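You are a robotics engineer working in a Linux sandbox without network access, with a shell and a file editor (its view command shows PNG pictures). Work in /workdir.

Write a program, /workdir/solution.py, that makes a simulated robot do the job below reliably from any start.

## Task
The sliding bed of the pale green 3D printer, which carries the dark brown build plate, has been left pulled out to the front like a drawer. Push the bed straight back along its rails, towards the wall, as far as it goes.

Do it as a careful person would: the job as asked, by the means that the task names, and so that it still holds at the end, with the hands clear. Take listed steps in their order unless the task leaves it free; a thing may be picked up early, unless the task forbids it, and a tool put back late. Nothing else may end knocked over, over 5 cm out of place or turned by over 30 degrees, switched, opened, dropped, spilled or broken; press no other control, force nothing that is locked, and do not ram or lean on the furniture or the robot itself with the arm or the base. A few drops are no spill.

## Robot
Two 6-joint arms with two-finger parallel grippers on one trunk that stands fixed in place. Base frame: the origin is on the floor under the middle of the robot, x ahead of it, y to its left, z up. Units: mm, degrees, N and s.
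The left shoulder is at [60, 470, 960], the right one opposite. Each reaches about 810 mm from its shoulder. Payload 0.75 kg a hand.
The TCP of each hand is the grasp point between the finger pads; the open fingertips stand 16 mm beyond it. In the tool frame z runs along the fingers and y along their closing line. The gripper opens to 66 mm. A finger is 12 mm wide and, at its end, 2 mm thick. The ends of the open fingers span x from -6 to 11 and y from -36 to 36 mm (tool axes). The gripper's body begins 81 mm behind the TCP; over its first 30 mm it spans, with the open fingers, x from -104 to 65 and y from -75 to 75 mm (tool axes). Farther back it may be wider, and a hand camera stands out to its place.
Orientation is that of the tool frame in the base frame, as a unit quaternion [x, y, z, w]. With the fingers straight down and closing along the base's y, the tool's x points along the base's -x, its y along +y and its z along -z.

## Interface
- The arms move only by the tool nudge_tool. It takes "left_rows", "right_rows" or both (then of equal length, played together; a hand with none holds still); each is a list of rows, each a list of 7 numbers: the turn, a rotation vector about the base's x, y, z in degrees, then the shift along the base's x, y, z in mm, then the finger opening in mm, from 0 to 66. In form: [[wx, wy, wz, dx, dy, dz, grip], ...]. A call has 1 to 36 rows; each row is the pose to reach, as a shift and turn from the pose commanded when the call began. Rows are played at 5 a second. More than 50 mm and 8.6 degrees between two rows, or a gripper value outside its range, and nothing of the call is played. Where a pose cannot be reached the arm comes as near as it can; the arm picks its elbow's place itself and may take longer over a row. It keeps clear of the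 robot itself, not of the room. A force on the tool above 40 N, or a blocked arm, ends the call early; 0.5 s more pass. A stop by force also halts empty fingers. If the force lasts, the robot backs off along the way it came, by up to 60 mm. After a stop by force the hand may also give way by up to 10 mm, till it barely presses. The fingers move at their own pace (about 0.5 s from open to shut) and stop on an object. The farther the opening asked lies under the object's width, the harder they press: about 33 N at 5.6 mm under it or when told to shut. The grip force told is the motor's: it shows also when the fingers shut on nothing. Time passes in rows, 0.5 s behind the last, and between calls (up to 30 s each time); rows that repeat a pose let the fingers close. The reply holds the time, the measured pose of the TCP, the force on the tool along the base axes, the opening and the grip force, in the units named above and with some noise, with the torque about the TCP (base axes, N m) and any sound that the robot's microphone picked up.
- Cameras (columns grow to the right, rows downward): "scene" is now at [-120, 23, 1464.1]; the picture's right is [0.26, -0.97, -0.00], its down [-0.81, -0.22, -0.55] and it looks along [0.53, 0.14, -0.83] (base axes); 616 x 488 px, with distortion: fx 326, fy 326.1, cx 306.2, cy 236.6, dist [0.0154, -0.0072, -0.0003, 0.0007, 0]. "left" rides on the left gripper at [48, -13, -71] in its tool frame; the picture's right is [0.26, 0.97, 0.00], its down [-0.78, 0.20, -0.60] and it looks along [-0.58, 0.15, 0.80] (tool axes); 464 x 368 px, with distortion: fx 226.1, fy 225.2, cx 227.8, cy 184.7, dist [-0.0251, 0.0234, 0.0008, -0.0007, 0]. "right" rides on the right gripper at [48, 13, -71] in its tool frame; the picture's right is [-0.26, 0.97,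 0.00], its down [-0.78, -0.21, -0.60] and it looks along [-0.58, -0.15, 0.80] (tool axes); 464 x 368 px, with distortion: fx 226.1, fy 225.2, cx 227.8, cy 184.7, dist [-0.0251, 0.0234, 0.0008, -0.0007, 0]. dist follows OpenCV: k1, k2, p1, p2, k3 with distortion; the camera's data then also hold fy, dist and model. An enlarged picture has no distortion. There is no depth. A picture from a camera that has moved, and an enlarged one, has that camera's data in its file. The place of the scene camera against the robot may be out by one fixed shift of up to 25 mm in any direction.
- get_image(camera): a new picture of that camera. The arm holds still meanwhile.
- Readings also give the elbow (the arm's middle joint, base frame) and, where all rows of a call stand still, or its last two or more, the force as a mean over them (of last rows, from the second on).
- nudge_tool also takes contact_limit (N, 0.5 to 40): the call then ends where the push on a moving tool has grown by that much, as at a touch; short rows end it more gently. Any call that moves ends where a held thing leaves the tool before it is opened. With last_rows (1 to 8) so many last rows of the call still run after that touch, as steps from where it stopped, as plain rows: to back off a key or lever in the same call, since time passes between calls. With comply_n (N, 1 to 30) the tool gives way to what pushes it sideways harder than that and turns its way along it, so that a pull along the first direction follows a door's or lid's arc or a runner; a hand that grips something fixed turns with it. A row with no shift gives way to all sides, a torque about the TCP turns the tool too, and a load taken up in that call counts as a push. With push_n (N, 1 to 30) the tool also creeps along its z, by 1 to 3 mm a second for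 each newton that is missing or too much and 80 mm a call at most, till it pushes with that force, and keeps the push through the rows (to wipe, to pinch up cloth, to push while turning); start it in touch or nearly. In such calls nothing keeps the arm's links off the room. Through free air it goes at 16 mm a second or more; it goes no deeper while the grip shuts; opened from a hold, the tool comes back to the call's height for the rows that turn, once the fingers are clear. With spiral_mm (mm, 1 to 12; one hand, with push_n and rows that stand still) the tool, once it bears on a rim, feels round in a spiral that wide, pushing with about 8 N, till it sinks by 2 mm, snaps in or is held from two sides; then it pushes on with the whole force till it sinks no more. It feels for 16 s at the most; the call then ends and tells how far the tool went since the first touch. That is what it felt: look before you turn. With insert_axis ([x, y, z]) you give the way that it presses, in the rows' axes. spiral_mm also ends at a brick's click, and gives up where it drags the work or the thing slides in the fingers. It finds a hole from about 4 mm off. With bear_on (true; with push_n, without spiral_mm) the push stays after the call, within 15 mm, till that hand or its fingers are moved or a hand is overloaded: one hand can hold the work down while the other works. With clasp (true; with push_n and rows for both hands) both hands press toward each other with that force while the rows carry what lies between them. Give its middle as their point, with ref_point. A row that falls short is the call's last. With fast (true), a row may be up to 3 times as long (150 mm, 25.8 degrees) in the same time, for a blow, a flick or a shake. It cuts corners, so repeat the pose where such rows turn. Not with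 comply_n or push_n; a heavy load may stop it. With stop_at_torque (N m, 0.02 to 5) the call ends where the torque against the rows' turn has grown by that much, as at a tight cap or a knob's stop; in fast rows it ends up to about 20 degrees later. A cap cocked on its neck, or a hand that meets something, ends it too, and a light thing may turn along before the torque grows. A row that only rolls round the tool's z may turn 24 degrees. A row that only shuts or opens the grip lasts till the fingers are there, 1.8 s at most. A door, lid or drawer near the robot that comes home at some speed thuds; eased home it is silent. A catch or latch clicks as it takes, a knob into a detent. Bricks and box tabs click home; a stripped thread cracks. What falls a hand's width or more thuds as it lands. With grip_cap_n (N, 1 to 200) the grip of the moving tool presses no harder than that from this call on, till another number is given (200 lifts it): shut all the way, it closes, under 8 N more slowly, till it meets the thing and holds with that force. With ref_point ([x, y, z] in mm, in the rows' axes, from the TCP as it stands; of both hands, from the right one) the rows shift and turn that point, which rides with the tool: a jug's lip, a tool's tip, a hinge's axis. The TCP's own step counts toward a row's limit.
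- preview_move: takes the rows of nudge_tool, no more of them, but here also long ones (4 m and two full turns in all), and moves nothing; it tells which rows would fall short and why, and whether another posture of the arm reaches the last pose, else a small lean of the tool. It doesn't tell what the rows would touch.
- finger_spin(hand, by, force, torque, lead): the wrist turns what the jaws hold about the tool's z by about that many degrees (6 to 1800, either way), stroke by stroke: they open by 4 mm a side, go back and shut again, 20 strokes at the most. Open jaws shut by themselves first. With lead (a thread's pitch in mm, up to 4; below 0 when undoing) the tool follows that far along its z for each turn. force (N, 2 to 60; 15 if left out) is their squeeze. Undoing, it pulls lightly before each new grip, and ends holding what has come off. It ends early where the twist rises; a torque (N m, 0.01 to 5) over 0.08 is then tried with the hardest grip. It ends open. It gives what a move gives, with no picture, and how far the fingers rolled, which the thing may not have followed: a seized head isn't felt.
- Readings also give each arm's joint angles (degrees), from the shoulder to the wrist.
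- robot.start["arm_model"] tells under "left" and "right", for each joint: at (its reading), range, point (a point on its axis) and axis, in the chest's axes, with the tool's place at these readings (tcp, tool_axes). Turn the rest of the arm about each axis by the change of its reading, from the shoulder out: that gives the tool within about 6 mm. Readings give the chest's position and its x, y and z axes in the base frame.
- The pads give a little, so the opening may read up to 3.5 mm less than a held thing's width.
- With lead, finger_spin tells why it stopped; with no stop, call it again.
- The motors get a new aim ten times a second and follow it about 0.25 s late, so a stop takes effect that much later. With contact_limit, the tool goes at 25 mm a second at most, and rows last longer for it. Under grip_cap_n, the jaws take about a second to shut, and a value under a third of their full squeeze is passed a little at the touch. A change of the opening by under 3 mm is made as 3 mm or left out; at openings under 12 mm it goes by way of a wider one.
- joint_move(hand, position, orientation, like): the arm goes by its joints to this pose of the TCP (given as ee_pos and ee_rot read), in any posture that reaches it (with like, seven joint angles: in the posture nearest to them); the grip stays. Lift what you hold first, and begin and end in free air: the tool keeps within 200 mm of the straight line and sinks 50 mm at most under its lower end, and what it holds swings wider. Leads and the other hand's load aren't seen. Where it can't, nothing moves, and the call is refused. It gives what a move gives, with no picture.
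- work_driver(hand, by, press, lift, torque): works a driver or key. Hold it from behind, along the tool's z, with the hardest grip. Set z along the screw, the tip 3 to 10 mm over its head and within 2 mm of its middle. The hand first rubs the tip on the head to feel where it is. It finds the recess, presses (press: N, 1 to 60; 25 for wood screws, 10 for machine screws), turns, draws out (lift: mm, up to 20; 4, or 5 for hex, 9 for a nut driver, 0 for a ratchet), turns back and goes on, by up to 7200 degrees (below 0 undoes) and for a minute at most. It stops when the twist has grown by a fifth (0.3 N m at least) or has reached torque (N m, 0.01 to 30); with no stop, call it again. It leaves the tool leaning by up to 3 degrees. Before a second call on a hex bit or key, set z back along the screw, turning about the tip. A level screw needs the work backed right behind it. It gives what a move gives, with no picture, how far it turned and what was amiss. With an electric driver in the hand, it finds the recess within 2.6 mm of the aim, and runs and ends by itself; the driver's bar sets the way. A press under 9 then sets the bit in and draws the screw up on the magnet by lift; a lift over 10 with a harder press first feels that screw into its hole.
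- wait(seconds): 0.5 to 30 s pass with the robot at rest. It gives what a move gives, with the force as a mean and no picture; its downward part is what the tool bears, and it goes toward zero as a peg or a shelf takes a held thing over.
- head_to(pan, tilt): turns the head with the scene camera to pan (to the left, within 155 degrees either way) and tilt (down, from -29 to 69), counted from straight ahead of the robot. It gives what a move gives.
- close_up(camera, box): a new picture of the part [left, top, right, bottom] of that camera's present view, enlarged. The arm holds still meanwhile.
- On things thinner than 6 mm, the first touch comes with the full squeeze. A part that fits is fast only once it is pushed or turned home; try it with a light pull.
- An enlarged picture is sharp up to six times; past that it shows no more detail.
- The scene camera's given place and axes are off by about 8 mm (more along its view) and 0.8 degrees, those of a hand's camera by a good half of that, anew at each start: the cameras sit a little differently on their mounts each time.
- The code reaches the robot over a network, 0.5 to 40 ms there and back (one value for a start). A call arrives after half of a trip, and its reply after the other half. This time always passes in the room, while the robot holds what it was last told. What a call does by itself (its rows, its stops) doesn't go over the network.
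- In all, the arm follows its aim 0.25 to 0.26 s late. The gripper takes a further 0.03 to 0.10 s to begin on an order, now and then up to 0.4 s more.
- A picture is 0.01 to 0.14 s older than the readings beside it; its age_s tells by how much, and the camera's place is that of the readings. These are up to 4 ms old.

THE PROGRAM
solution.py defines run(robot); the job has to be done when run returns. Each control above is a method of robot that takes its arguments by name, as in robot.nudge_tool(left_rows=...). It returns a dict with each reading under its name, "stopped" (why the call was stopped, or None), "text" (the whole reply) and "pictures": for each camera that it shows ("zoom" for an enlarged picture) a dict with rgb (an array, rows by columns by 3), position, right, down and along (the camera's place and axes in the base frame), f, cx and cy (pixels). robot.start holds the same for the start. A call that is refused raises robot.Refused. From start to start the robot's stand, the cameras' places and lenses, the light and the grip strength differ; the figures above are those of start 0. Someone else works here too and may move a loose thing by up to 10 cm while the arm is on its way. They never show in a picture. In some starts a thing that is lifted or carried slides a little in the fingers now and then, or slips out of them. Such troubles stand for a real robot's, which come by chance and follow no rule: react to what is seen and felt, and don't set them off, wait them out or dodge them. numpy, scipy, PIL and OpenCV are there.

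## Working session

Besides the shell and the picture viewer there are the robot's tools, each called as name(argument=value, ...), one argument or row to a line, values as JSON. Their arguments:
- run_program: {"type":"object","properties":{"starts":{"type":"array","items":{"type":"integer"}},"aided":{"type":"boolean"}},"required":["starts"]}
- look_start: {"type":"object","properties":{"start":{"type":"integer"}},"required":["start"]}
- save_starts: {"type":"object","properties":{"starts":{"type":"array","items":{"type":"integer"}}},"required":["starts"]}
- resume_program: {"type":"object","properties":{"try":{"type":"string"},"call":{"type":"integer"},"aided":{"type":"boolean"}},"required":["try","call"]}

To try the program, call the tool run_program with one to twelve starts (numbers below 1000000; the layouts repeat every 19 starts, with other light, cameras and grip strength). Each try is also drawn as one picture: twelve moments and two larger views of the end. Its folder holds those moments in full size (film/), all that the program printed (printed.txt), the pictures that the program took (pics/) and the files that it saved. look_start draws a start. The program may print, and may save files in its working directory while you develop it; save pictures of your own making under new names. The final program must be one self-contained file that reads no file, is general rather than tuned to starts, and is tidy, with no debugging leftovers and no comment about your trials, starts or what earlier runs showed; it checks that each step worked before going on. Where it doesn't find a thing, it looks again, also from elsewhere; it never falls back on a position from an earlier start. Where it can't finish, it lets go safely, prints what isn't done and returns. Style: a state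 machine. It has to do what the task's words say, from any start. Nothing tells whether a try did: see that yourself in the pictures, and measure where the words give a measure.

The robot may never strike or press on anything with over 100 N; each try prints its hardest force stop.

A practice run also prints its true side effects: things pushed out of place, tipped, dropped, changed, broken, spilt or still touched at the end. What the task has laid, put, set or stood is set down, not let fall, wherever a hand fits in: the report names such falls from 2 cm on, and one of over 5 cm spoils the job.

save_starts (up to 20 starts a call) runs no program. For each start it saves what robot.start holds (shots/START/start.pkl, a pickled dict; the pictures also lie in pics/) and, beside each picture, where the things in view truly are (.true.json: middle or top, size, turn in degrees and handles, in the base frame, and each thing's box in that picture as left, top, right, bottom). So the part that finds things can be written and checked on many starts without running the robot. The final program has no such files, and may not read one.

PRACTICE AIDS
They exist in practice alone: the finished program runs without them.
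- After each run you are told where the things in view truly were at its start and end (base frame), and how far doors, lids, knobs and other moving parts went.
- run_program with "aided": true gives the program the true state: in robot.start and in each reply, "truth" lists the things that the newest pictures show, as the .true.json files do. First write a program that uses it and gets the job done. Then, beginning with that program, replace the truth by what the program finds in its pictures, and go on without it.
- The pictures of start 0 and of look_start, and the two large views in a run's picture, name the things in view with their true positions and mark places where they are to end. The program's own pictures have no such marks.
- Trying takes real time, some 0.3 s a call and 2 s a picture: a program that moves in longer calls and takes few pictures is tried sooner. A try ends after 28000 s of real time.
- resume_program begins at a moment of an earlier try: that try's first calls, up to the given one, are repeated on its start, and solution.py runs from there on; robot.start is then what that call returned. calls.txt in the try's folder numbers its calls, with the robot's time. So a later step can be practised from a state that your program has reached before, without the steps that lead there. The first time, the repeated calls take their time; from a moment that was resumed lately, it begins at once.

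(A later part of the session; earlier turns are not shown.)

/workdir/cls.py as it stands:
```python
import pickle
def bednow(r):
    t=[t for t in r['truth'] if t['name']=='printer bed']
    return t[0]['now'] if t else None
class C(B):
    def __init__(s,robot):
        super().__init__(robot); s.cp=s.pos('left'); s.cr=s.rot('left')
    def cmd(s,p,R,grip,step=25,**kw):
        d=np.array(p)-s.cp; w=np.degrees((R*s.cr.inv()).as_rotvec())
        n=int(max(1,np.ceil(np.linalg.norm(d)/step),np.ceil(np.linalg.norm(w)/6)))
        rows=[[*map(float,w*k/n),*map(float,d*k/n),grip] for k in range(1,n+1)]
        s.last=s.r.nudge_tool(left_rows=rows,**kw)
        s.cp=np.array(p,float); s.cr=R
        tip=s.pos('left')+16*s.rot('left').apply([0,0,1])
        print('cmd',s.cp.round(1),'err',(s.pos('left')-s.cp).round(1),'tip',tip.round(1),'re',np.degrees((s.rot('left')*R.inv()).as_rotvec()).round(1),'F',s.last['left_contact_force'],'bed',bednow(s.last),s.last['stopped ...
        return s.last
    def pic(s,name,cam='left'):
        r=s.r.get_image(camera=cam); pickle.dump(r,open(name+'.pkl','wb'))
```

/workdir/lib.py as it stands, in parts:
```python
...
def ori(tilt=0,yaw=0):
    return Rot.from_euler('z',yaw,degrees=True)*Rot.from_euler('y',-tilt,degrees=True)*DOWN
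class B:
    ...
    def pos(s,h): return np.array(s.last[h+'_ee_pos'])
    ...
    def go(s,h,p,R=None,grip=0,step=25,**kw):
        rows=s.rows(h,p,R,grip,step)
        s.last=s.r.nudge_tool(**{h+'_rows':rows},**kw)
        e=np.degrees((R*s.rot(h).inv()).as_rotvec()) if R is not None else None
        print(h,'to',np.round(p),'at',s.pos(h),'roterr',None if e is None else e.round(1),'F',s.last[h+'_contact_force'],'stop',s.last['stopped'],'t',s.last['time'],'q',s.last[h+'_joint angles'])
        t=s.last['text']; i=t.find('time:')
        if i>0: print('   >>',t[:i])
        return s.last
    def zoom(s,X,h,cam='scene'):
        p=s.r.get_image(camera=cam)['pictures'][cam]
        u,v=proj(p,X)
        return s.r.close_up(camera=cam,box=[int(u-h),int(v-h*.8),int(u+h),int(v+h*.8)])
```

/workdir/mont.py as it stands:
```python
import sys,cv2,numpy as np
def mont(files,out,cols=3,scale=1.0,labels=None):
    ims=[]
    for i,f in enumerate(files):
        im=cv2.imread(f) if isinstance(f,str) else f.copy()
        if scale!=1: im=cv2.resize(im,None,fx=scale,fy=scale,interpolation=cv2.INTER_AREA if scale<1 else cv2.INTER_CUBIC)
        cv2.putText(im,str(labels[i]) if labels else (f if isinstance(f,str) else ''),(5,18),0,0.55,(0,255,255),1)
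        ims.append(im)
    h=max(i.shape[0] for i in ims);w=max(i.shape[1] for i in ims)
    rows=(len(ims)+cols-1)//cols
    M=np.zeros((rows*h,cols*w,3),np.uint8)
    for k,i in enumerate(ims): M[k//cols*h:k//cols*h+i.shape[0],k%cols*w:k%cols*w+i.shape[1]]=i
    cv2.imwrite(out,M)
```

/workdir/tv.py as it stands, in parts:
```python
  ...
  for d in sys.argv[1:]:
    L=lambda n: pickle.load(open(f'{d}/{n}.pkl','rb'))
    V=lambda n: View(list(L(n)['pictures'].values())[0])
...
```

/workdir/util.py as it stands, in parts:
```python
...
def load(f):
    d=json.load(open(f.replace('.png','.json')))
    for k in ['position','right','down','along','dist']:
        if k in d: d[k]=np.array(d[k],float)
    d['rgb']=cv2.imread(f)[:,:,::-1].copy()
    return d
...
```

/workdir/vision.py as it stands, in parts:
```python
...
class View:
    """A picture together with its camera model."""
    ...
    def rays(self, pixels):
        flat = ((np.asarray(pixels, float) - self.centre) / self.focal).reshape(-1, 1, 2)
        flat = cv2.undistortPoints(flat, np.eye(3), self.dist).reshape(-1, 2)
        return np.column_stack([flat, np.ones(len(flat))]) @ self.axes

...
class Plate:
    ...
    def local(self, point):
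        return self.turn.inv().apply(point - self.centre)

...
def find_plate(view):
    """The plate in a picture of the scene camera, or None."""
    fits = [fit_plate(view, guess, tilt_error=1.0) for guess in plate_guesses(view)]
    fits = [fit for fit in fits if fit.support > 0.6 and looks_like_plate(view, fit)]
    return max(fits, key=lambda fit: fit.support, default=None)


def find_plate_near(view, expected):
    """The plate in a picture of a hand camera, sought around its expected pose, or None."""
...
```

```bash
cd /workdir; for s in 1 2 6; do sed -n '/LOOK 0/,/TOUCH/p' runs/006_start$s/printed.txt | cut -c1-150; grep PASS runs/006_start$s/printed.txt; echo; done
```

```text
LOOK 0 [349.6  48.  841.8] [-3.2  0.8  2.4] 0.76
cmd [203. -18. 930.] err [-0.1  3.7  2.6] tip [202.9 -14.2 916.6] re [ 0.2 -0.1  0.1] F [-5.3, 20.4, -2.7] bed -50.0  []
LOOK 1 [350.2  45.4 845. ] [-2.9  1.3  3. ] 0.7066666666666667
cmd [230.2 -38.6 886. ] err [-4.2  5.   4.1] tip [226.1 -33.5 874.1] re [ 0.3 -0.2  0.2] F [-8.0, 22.0, -0.6] bed -50.0  []
cmd [230.2 -38.6 876. ] err [-1.3  0.7  5.5] tip [229.  -38.  865.5] re [-0.2 -0.5  0.2] F [-3.4, 6.8, 3.7] bed -50.0  []
cmd [230.2 -38.6 871. ] err [-1.1 -0.1  6.4] tip [229.2 -38.8 861.4] re [-0.5 -0.5  0.2] F [1.7, -5.8, 5.9] bed -50.0  []
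cmd [230.2 -38.6 866. ] err [-1.2 -0.3  8.3] tip [229.1 -39.  858.3] re [-0.5 -0.5  0.2] F [1.3, -4.7, 6.8] bed -50.0  []
cmd [230.2 -38.6 861. ] err [-0.9 -0.1  6.9] tip [229.4 -38.8 851.9] re [-0.5 -0.5  0.2] F [-0.5, -0.5, 4.8] bed -50.0  []
cmd [230.2 -38.6 856. ] err [-0.9 -0.4  8. ] tip [229.4 -39.2 848. ] re [-0.6 -0.5  0.2] F [4.8, -13.4, 11.6] bed -50.0  []
cmd [230.2 -38.6 851. ] err [-0.9 -0.5 12.9] tip [229.5 -39.3 847.9] re [-0.7 -0.6  0.2] F [4.6, -15.1, 17.6] bed -50.0  []
cmd [230.2 -38.6 846. ] err [-0.8 -0.6 17.9] tip [229.6 -39.5 847.9] re [-1.  -0.6  0.2] F [3.9, -10.4, 21.6] bed -49.9  []
cmd [230.2 -38.6 841. ] err [-0.5 -0.9 22.9] tip [230.  -39.9 847.9] re [-1.5 -0.9  0.1] F [2.5, -7.7, 24.6] bed -49.7  []
cmd [230.2 -38.6 836. ] err [ 1.6 -1.2 27.6] tip [232.1 -40.3 847.6] re [-1.9 -1.1  0.1] F [2.9, -7.1, 27.4] bed -47.7  []
TOUCH 847.6124431471726 vision 845.0464343030851
PASS 8 8.8 17.4 -47.7
PASS 5 8.3 15.7 -47.7
PASS 2 3.1 11.6 -47.7
PASS -1 2.9 7.4 -47.7
PASS -4 -1.6 3.4 -47.7
PASS -7 -2.0 -3.2 -37.6

LOOK 0 [401.7 108.7 848.9] [-1.6  2.   1.6] 0.7866666666666666
cmd [253.  32. 930.] err [-0.3  4.9  6.5] tip [252.8  36.7 920.5] re [-0.6 -0.5 -0.1] F [-0.4, 1.9, 3.8] bed -50.0  []
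LOOK 1 [402.  106.2 851.5] [-1.1  2.3  2.3] 0.7333333333333333
cmd [282.   22.2 892.5] err [-4.7  5.7  0.8] tip [277.3  27.9 877.3] re [-0.1 -0.1 -0.2] F [-9.6, 16.8, 0.8] bed -50.0  []
cmd [282.   22.2 882.5] err [-2.9  2.7  4.4] tip [279.2  24.8 870.9] re [-0.5 -0.3 -0.2] F [-3.6, 5.9, 3.2] bed -50.0  []
cmd [282.   22.2 877.5] err [-1.8  0.8  6.4] tip [280.3  22.7 867.9] re [-0.9 -0.5 -0.2] F [1.2, -3.5, 5.9] bed -50.0  []
cmd [282.   22.2 872.5] err [-2.   1.   5.9] tip [280.1  23.  862.4] re [-0.8 -0.5 -0.2] F [1.7, -1.0, 5.3] bed -50.0  []
cmd [282.   22.2 867.5] err [-1.7  1.2  6.8] tip [280.4  23.1 858.3] re [-0.9 -0.5 -0.2] F [1.6, -3.7, 6.1] bed -50.0  []
cmd [282.   22.2 862.5] err [-1.8  0.9  6.5] tip [280.3  22.8 853. ] re [-0.9 -0.5 -0.2] F [0.0, -4.1, 5.6] bed -50.0  []
cmd [282.   22.2 857.5] err [-1.7  1.2  6.8] tip [280.4  23.1 848.3] re [-0.9 -0.5 -0.2] F [1.8, -4.0, 6.2] bed -50.0  []
cmd [282.   22.2 852.5] err [-1.6  1.  11.6] tip [280.6  22.9 848.1] re [-1.  -0.6 -0.2] F [0.1, -1.0, 12.9] bed -49.9  []
cmd [282.   22.2 847.5] err [ 0.1  0.8 16.2] tip [282.4  22.6 847.7] re [-1.3 -0.9 -0.2] F [3.5, -6.6, 21.3] bed -48.0  []
cmd [282.   22.2 842.5] err [ 1.7  0.6 21.3] tip [284.1  22.3 847.8] re [-1.7 -1.3 -0.2] F [3.9, -5.0, 23.9] bed -46.6  []
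TOUCH 847.8110681261558 vision 851.4779679613899
PASS 8 12.6 15.4 -46.6
PASS 5 8.4 8.2 -46.6
PASS 2 7.7 6.6 -46.6
PASS -1 2.4 2.4 -46.6
PASS -4 1.3 1.0 -46.6
PASS -7 -2.0 -2.2 -39.7

LOOK 0 [361.8 100.5 838.2] [-0.4 -4.5 -1.3] 0.76
cmd [203.  32. 930.] err [-1.6  5.8  2.3] tip [201.4  37.9 916.3] re [ 0.3 -0.1 -0.1] F [-3.7, 15.3, -1.2] bed -50.0  []
LOOK 1 [360.7  99.6 840. ] [-0.4 -4.  -1.6] 0.7133333333333334
cmd [240.7  15.6 881. ] err [-5.3  5.9  1.4] tip [235.5  21.6 866.4] re [ 0.3 -0.3 -0.1] F [-8.2, 16.7, 0.1] bed -50.0  []
cmd [240.7  15.6 871. ] err [-2.8  2.4  3.1] tip [238.   17.9 858.1] re [-0.2 -0.5 -0.1] F [-2.5, 4.9, 2.4] bed -50.0  []
cmd [240.7  15.6 866. ] err [-1.6  1.7  4.8] tip [239.2  17.2 854.8] re [-0.3 -0.5 -0.1] F [0.3, -3.2, 4.7] bed -50.0  []
cmd [240.7  15.6 861. ] err [-1.2  1.   5.2] tip [239.6  16.5 850.2] re [-0.3 -0.5 -0.1] F [0.5, -4.1, 5.5] bed -50.0  []
cmd [240.7  15.6 856. ] err [-1.2  1.4  5.9] tip [239.6  16.9 845.9] re [-0.3 -0.5 -0.1] F [0.3, -4.9, 5.3] bed -50.0  []
cmd [240.7  15.6 851. ] err [-1.3  1.8  7.7] tip [239.5  17.3 842.7] re [-0.3 -0.5 -0.1] F [-0.3, -0.4, 9.3] bed -50.0  []
cmd [240.7  15.6 846. ] err [-1.   1.3 12.6] tip [239.9  16.7 842.6] re [-0.6 -0.6 -0.1] F [1.5, -3.8, 16.8] bed -50.0  []
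cmd [240.7  15.6 841. ] err [-0.4  0.1 17.5] tip [240.5  15.4 842.5] re [-1.1 -0.8  0. ] F [1.8, -4.2, 22.3] bed -49.6  []
cmd [240.7  15.6 836. ] err [ 1.3 -0.2 22.3] tip [242.3  15.  842.3] re [-1.5 -0.9  0.1] F [2.6, -4.5, 27.7] bed -47.9  []
cmd [240.7  15.6 831. ] err [ 2.8 -1.1 27.3] tip [243.8  13.9 842.3] re [-2.1 -1.1  0.1] F [2.5, -2.0, 31.4] bed -46.5  []
TOUCH 842.3135622360496 vision 839.9784487822694
PASS 8 10.0 12.1 -46.5
PASS 5 7.7 8.0 -46.5
PASS 2 4.7 5.8 -46.5
PASS -1 1.3 1.1 -46.5
PASS -4 -1.0 -1.1 -39.6
```

```bash
cd /workdir; cat > body.py <<'E'
def ori2(t,r): return Rot.from_euler('x',-r,degrees=True)*ori(t)
def run(robot):
    b=C(robot)
    bed=[t for t in robot.start['truth'] if t['name']=='printer bed'][0]
    H=np.array(bed['handles'][0])+[0,12,0]
    robot.head_to(pan=5,tilt=55)
    p=b.pos('right')
    r=b.go('right',[190,p[1]-20,p[2]+10],None,66)
    b.go('right',[170,-300,1100],ori(),66)
    b.cmd([210,280,1080],ori(),66)
    b.pic('scene','scene')
    pickle.dump(b.zoom(H+[0,-50,0],60),open('zoom.pkl','wb'))
    b.cmd(H+[-10,50,160],ori(),66); b.pic('look0')
    b.go('right',[200,-290,965],ori(25,90),66)
    b.pic('r0','right')
    R=ori2(0,18)
    b.cmd(H+[-25,0,45]-16*R.apply([0,0,1]),R,0)
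    b.cmd(H+[-25,0,-11]-16*R.apply([0,0,1]),R,0,step=10)
    corr=np.zeros(3); n=0
    def side(name):
        b.pic(name,'right')
        pickle.dump(b.zoom(b.pos('left')+[0,0,50],80,'right'),open(name+'z.pkl','wb'))
    for x in list(range(-15,190,20))+list(range(190,250,5)):
        t=np.clip((x-40)/130,0,1)*25
        R=ori2(t,18); tip=H+[x,0,-11]
        want=tip-16*R.apply([0,0,1])
        r=b.cmd(want+corr,R,0,step=6)
        e=b.pos('left')-want
        corr[1:]-=0.6*e[1:]
        if x in (-15,85,145): side(f's{x}'); pickle.dump(b.zoom(b.pos('left')+[0,0,50],70),open(f'top{x}.pkl','wb'))
        if r['stopped']: print(r['text']); break
        if bednow(r) and bednow(r)>159.5: n+=1
        if n>=2: break
    side('send'); pickle.dump(b.zoom(b.pos('left')+[0,0,100],100),open(f'topend.pkl','wb'))
    b.cmd(b.cp+[-12,0,8],b.cr,0,step=10)
    b.cmd(b.cp+[-12,0,12],b.cr,0,step=10)
    b.cmd(b.cp+[-12,0,12],b.cr,0,step=10)
    b.cmd(b.cp+[-60,0,80],b.cr,0)
    b.cmd([210,280,1080],ori(),66)
E
cat vision.py lib.py cls.py body.py > solution.py
```

```text
(no output)
```

run_program(
  starts=[1],
  aided=true,
)

```text
start 1: the program ran to its end; ended at 44 s after 56 calls; force stops 0; side effects: none; picture: runs/007_start1/film.png
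truly, at the start (base frame, mm): printer bed middle [365.0, 56.0, 836.0], slid to -50.0 (shut -50.0, open 160.0); dryer tube middle [391.0, -201.0, 1188.0]; textured build plate middle [358.0, 55.0, 845.0], turned -90.0 degrees; filament spool middle [385.0, -316.0, 951.0], turned -90.0 degrees; print head middle [508.0, 1.0, 1120.0], slid to -0.0 (shut -180.0, open 75.0); printer gantry middle [549.0, 45.0, 1085.0], slid to 200.0 (shut 0.0, open 210.0); feed tube middle [429.0, -153.0, 1285.0]; printer park key middle [250.0, -163.0, 845.0], slid to -0.0 (shut 0.0, open 2.0); left unload key middle [347.0, -265.0, 1299.0], slid to -0.0 (shut 0.0, open 2.0); printer heat key middle [250.0, -143.0, 845.0], slid to -0.0 (shut 0.0, open 2.0); printer model key middle [250.0, -123.0, 845.0], slid to -0.0 (shut 0.0, open 2.0); dryer tube middle [495.0, -247.0, 1195.0]; printer print key middle [250.0, -103.0, 845.0], slid to -0.0 (shut 0.0, open 2.0); filament feeder middle [422.0, -326.0, 1222.0], turned -107.0 degrees; left feed key middle [347.0, -265.0, 1325.0], slid to -0.0 (shut 0.0, open 2.0); feed tube middle [443.0, -71.0, 1294.0]
truly, at the end (base frame, mm): printer bed middle [575.0, 56.0, 836.0], slid to 160.0 (shut -50.0, open 160.0); printer park key middle [250.0, -163.0, 845.0], slid to -0.0 (shut 0.0, open 2.0); filament spool middle [385.0, -316.0, 951.0], turned -90.0 degrees; dryer door middle [331.0, -443.0, 958.0], turned to 0.0 degrees (shut 0.0, open 92.0); printer heat key middle [250.0, -143.0, 845.0], slid to -0.0 (shut 0.0, open 2.0); printer model key middle [250.0, -123.0, 845.0], slid to -0.0 (shut 0.0, open 2.0); printer print key middle [250.0, -103.0, 845.0], slid to -0.0 (shut 0.0, open 2.0); support scrap middle [321.0, -380.0,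 765.0], turned -102.0 degrees; end nippers handle middle [250.0, -446.0, 766.0], turned to -0.0 degrees (shut 0.0, open 28.0); filament offcut middle [250.0, -76.0, 819.0], turned -85.0 degrees; end nippers middle [292.0, -441.0, 766.0], turned -90.0 degrees; outer left roller middle [446.0, -264.0, 860.0], turned to -0.6 degrees (shut 0.0, open 360.0); dryer tube middle [391.0, -204.0, 1180.0]; filament spool middle [385.0, -539.0, 951.0], turned -90.0 degrees; right feeder spindle middle [401.0, -388.0, 1184.0], turned to 0.0 degrees (shut 0.0, open 360.0); small zip bag middle [407.0, -161.0, 765.0], turned -90.0 degrees
truly, parts that move: printer bed slides from -50 (shut) to 160 (open) mm: -50 at the start, -50 to 160 on the way, 160 at the end; print head slides from -180 (shut) to 75 (open) mm: -0 at the start, -0 to -0 on the way, -0 at the end; printer gantry slides from 0 (shut) to 210 (open) mm: 200 at the start, 200 to 200 on the way, 200 at the end; printer park key slides from 0 (shut) to 2 (open) mm: -0 at the start, -0 to -0 on the way, -0 at the end; left unload key slides from 0 (shut) to 2 (open) mm: -0 at the start, -0 to -0 on the way, -0 at the end; printer heat key slides from 0 (shut) to 2 (open) mm: -0 at the start, -0 to -0 on the way, -0 at the end; printer model key slides from 0 (shut) to 2 (open) mm: -0 at the start, -0 to -0 on the way, -0 at the end; printer print key slides from 0 (shut) to 2 (open) mm: -0 at the start, -0 to -0 on the way, -0 at the end
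.4] err [-4.8  2.7  8.6] tip [263.2 -28.6 831.8] re [-0.6 -0.1  0.1] F [-10.1, 18.8, 9.3] bed 2.7  []
cmd [286.7 -25.9 836.7] err [-6.2  2.3  9.5] tip [281.8 -28.6 831.1] re [-0.4  0.1 -0.2] F [-10.2, 18.2, 8.7] bed 20.3  []
cmd [305.6 -25.6 835.4] err [-6.  2. 10.] tip [302.1 -28.6 830.4] re [-0.3 -0.3 -0.3] F [-10.5, 17.0, 8.9] bed 39.5  []
cmd [324.5 -25.4 834.4] err [-4.3  1.5 10.3] tip [323.8 -28.9 829.9] re [-0.6 -0.4 -0.2] F [-10.5, 18.6, 10.6] bed 59.7  []
cmd [343.5 -25.  833.6] err [-6.   0.7 10.2] tip [342.1 -29.3 829.3] re [-0.8 -0.6 -0.2] F [-10.4, 15.8, 10.2] bed 76.9  []
cmd [362.5 -24.5 833.2] err [-10.1  -0.6   6.8] tip [357.8 -29.8 825.7] re [-0.3  0.2 -0.4] F [-12.7, 16.1, 6.3] bed 92.2  []
cmd [381.5 -23.6 834.7] err [-11.   -2.    5.3] tip [376.9 -30.3 826.1] re [-0.5  0.  -0.9] F [-12.8, 13.7, 5.2] bed 110.2  []
cmd [401.2 -22.4 836.4] err [-11.   -2.8   3.5] tip [396.9 -29.9 826.1] re [-0.5  0.2 -0.8] F [-13.2, 14.3, 4.3] bed 129.6  []
cmd [406.2 -21.4 838.1] err [-12.8  -3.5   1.9] tip [400.1 -29.6 826.2] re [-0.4 -0.1 -1. ] F [-14.0, 14.1, 3.4] bed 132.7  []
cmd [411.2 -20.5 839.8] err [-12.1  -2.7   0.4] tip [405.8 -27.9 826.4] re [-0.4  0.  -1.1] F [-11.7, 16.6, 1.8] bed 138.5  []
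cmd [416.2 -20.7 841.3] err [-11.2  -1.2  -1.1] tip [411.6 -26.5 826.4] re [-0.1  0.2 -1. ] F [-14.8, 17.2, 0.6] bed 144.2  []
cmd [421.2 -21.7 842.9] err [-11.4  -0.4  -2.7] tip [416.4 -26.6 826.4] re [ 0.1  0.3 -0.8] F [-15.0, 18.9, 0.2] bed 148.7  []
cmd [426.2 -22.5 844.5] err [-10.4   0.4  -4.2] tip [422.4 -26.6 826.4] re [ 0.2  0.5 -0.7] F [-15.3, 18.6, -1.1] bed 154.7  []
cmd [431.2 -23.4 845.9] err [-10.2   1.3  -5.7] tip [427.6 -26.6 826.3] re [ 0.3  0.5 -0.7] F [-16.1, 20.0, 1.0] bed 159.7  []
cmd [436.2 -24.2 847.5] err [-14.5   1.8  -7.6] tip [428.2 -26.7 825.9] re [ 0.8  1.1 -0.3] F [-24.0, 28.0, 1.9] bed 160.0  []
cmd [424.2 -24.2 855.5] err [ -2.8   1.6 -15.5] tip [427.9 -26.9 826. ] re [ 1.1  0.8 -0.3] F [12.2, -20.0, -3.2] bed 160.0  []
cmd [412.2 -24.2 867.5] err [ -2.1   2.4 -19.1] tip [416.7 -26.  834.4] re [ 1.3  0.8 -0.2] F [12.9, -19.5, -5.7] bed 160.0  []
cmd [400.2 -24.2 879.5] err [ -1.5   3.7 -19.1] tip [405.3 -24.7 846.4] re [ 1.4  0.7 -0.3] F [13.1, -19.9, -5.7] bed 160.0  []
cmd [340.2 -24.2 959.5] err [  0.8  -0.8 -18.2] tip [347.6 -29.2 927.4] re [ 1.2  0.4 -0.4] F [9.1, -18.6, -2.4] bed 160.0  []
cmd [ 210.  280. 1080.] err [ 2.9 -4.   7.9] tip [ 213.   275.9 1071.9] re [-0.3 -0.3  0.1] F [6.8, -10.1, 6.1] bed 160.0  []
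```

```bash
cd /workdir; grep -E "^(cmd)" runs/007_start1/printed.txt | cut -c1-190 | head -12; python3 -c "
from mont import *
import pickle
ims=[];lab=[]
for n in ['s-15','s-15z','s85z','s145z','top-15','top85','top145','topend']:
    r=pickle.load(open(f'runs/007_start1/{n}.pkl','rb')); p=list(r['pictures'].values())[0]
    im=cv2.resize(p['rgb'][:,:,::-1],(464,368)); im=(255*(im/255.)**.7).astype('uint8')
    ims.append(im[::-1,::-1].copy() if n[0]=='s' else im); lab.append(f'{n}')
mont(ims,'viz/a.png',labels=lab,cols=4)
"
```

```text
cmd [ 210.  280. 1080.] err [ 5.3 -4.2  5.3] tip [ 215.3  275.8 1069.3] re [ 0.   0.1 -0.2] F [6.5, -10.8, 5.5] bed -50.0  []
cmd [ 213.   22. 1000.] err [0.5 3.  4. ] tip [213.5  24.9 988. ] re [-0.2 -0.1  0. ] F [-4.7, 19.7, -6.5] bed -50.0  []
cmd [198.  -23.1 900.2] err [1.7 2.6 6.3] tip [200.  -25.5 891.3] re [-0.2 -0.9  0.6] F [1.7, -3.0, 4.7] bed -50.0  []
cmd [198.  -23.1 844.2] err [-0.3  0.2  7.9] tip [198.  -28.  836.9] re [-0.5 -0.9  0.5] F [1.1, -3.7, 6.5] bed -50.0  []
cmd [208.  -23.1 844.2] err [-1.8  4.   3.1] tip [206.4 -24.  832.1] re [ 0.1 -0.8  0.4] F [-5.7, 13.7, 1.1] bed -50.0  []
cmd [228.  -25.4 842.4] err [-5.1  3.8  5.5] tip [223.  -26.6 832.7] re [-0.1 -0.4  0.2] F [-10.0, 19.8, 3.9] bed -36.9  []
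cmd [248.  -26.3 840.2] err [-4.2  3.   6.9] tip [244.  -28.3 831.9] re [-0.2 -0.5  0.3] F [-10.0, 21.5, 8.7] bed -16.0  []
cmd [267.7 -26.2 838.4] err [-4.8  2.7  8.6] tip [263.2 -28.6 831.8] re [-0.6 -0.1  0.1] F [-10.1, 18.8, 9.3] bed 2.7  []
cmd [286.7 -25.9 836.7] err [-6.2  2.3  9.5] tip [281.8 -28.6 831.1] re [-0.4  0.1 -0.2] F [-10.2, 18.2, 8.7] bed 20.3  []
cmd [305.6 -25.6 835.4] err [-6.  2. 10.] tip [302.1 -28.6 830.4] re [-0.3 -0.3 -0.3] F [-10.5, 17.0, 8.9] bed 39.5  []
cmd [324.5 -25.4 834.4] err [-4.3  1.5 10.3] tip [323.8 -28.9 829.9] re [-0.6 -0.4 -0.2] F [-10.5, 18.6, 10.6] bed 59.7  []
cmd [343.5 -25.  833.6] err [-6.   0.7 10.2] tip [342.1 -29.3 829.3] re [-0.8 -0.6 -0.2] F [-10.4, 15.8, 10.2] bed 76.9  []
```

View /workdir/viz/a.png

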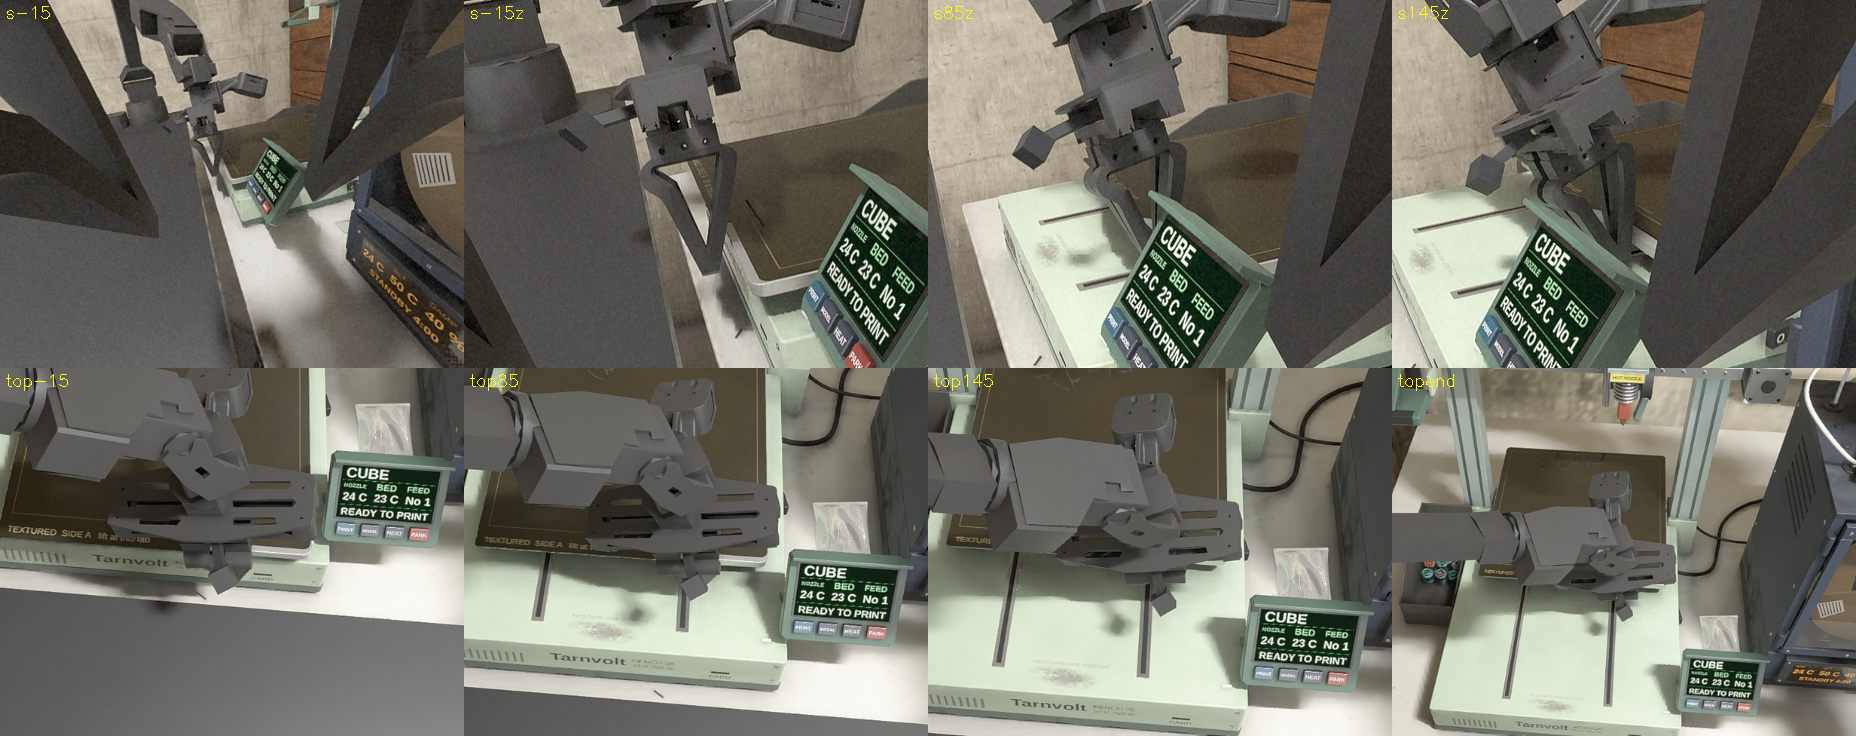

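```bash
cd /workdir; cat > deck.py <<'E'
from tv import *
d='runs/005_start1'
V=lambda n: View(list(pickle.load(open(f'{d}/{n}.pkl','rb'))['pictures'].values())[0])
z=V('zoom'); pl=find_plate(z); P0=np.array([358,55,845.])
def edge(v,pl,col,r0,r1):
    g=v.shade[r0:r1,col]; r=r0+np.abs(np.gradient(g)).argmax()
    ray=pl.turn.inv().apply(v.rays([[col,r]])[0]); return pl.local(v.position)+P0,ray,r
o1,d1,r=edge(z,pl,450,362,400); print(o1,d1,r)
for n,col,a,b in [('look2',330,10,70),('look2',280,5,55),('look1',330,5,55)]:
    v=V(n); h=find_plate_near(v,pl); o2,d2,r=edge(v,h,col,a,b)
    t=np.linalg.solve(np.array([d1[[0,2]],-d2[[0,2]]]).T,(o2-o1)[[0,2]]); print(n,r,o2.round(),(o1+t[0]*d1).round(1))
E
python3 deck.py
```

```text
[-107.16530647   15.20365295 1459.83975839] [ 0.4242944  -0.17331861 -0.9313524 ] 371
look2 66 [153. -33. 962.] [162.2 -94.8 868.5]
look2 52 [153. -33. 962.] [161.5 -94.5 870.1]
look1 38 [ 160.  -31. 1000.] [160.2 -94.  872.9]
```

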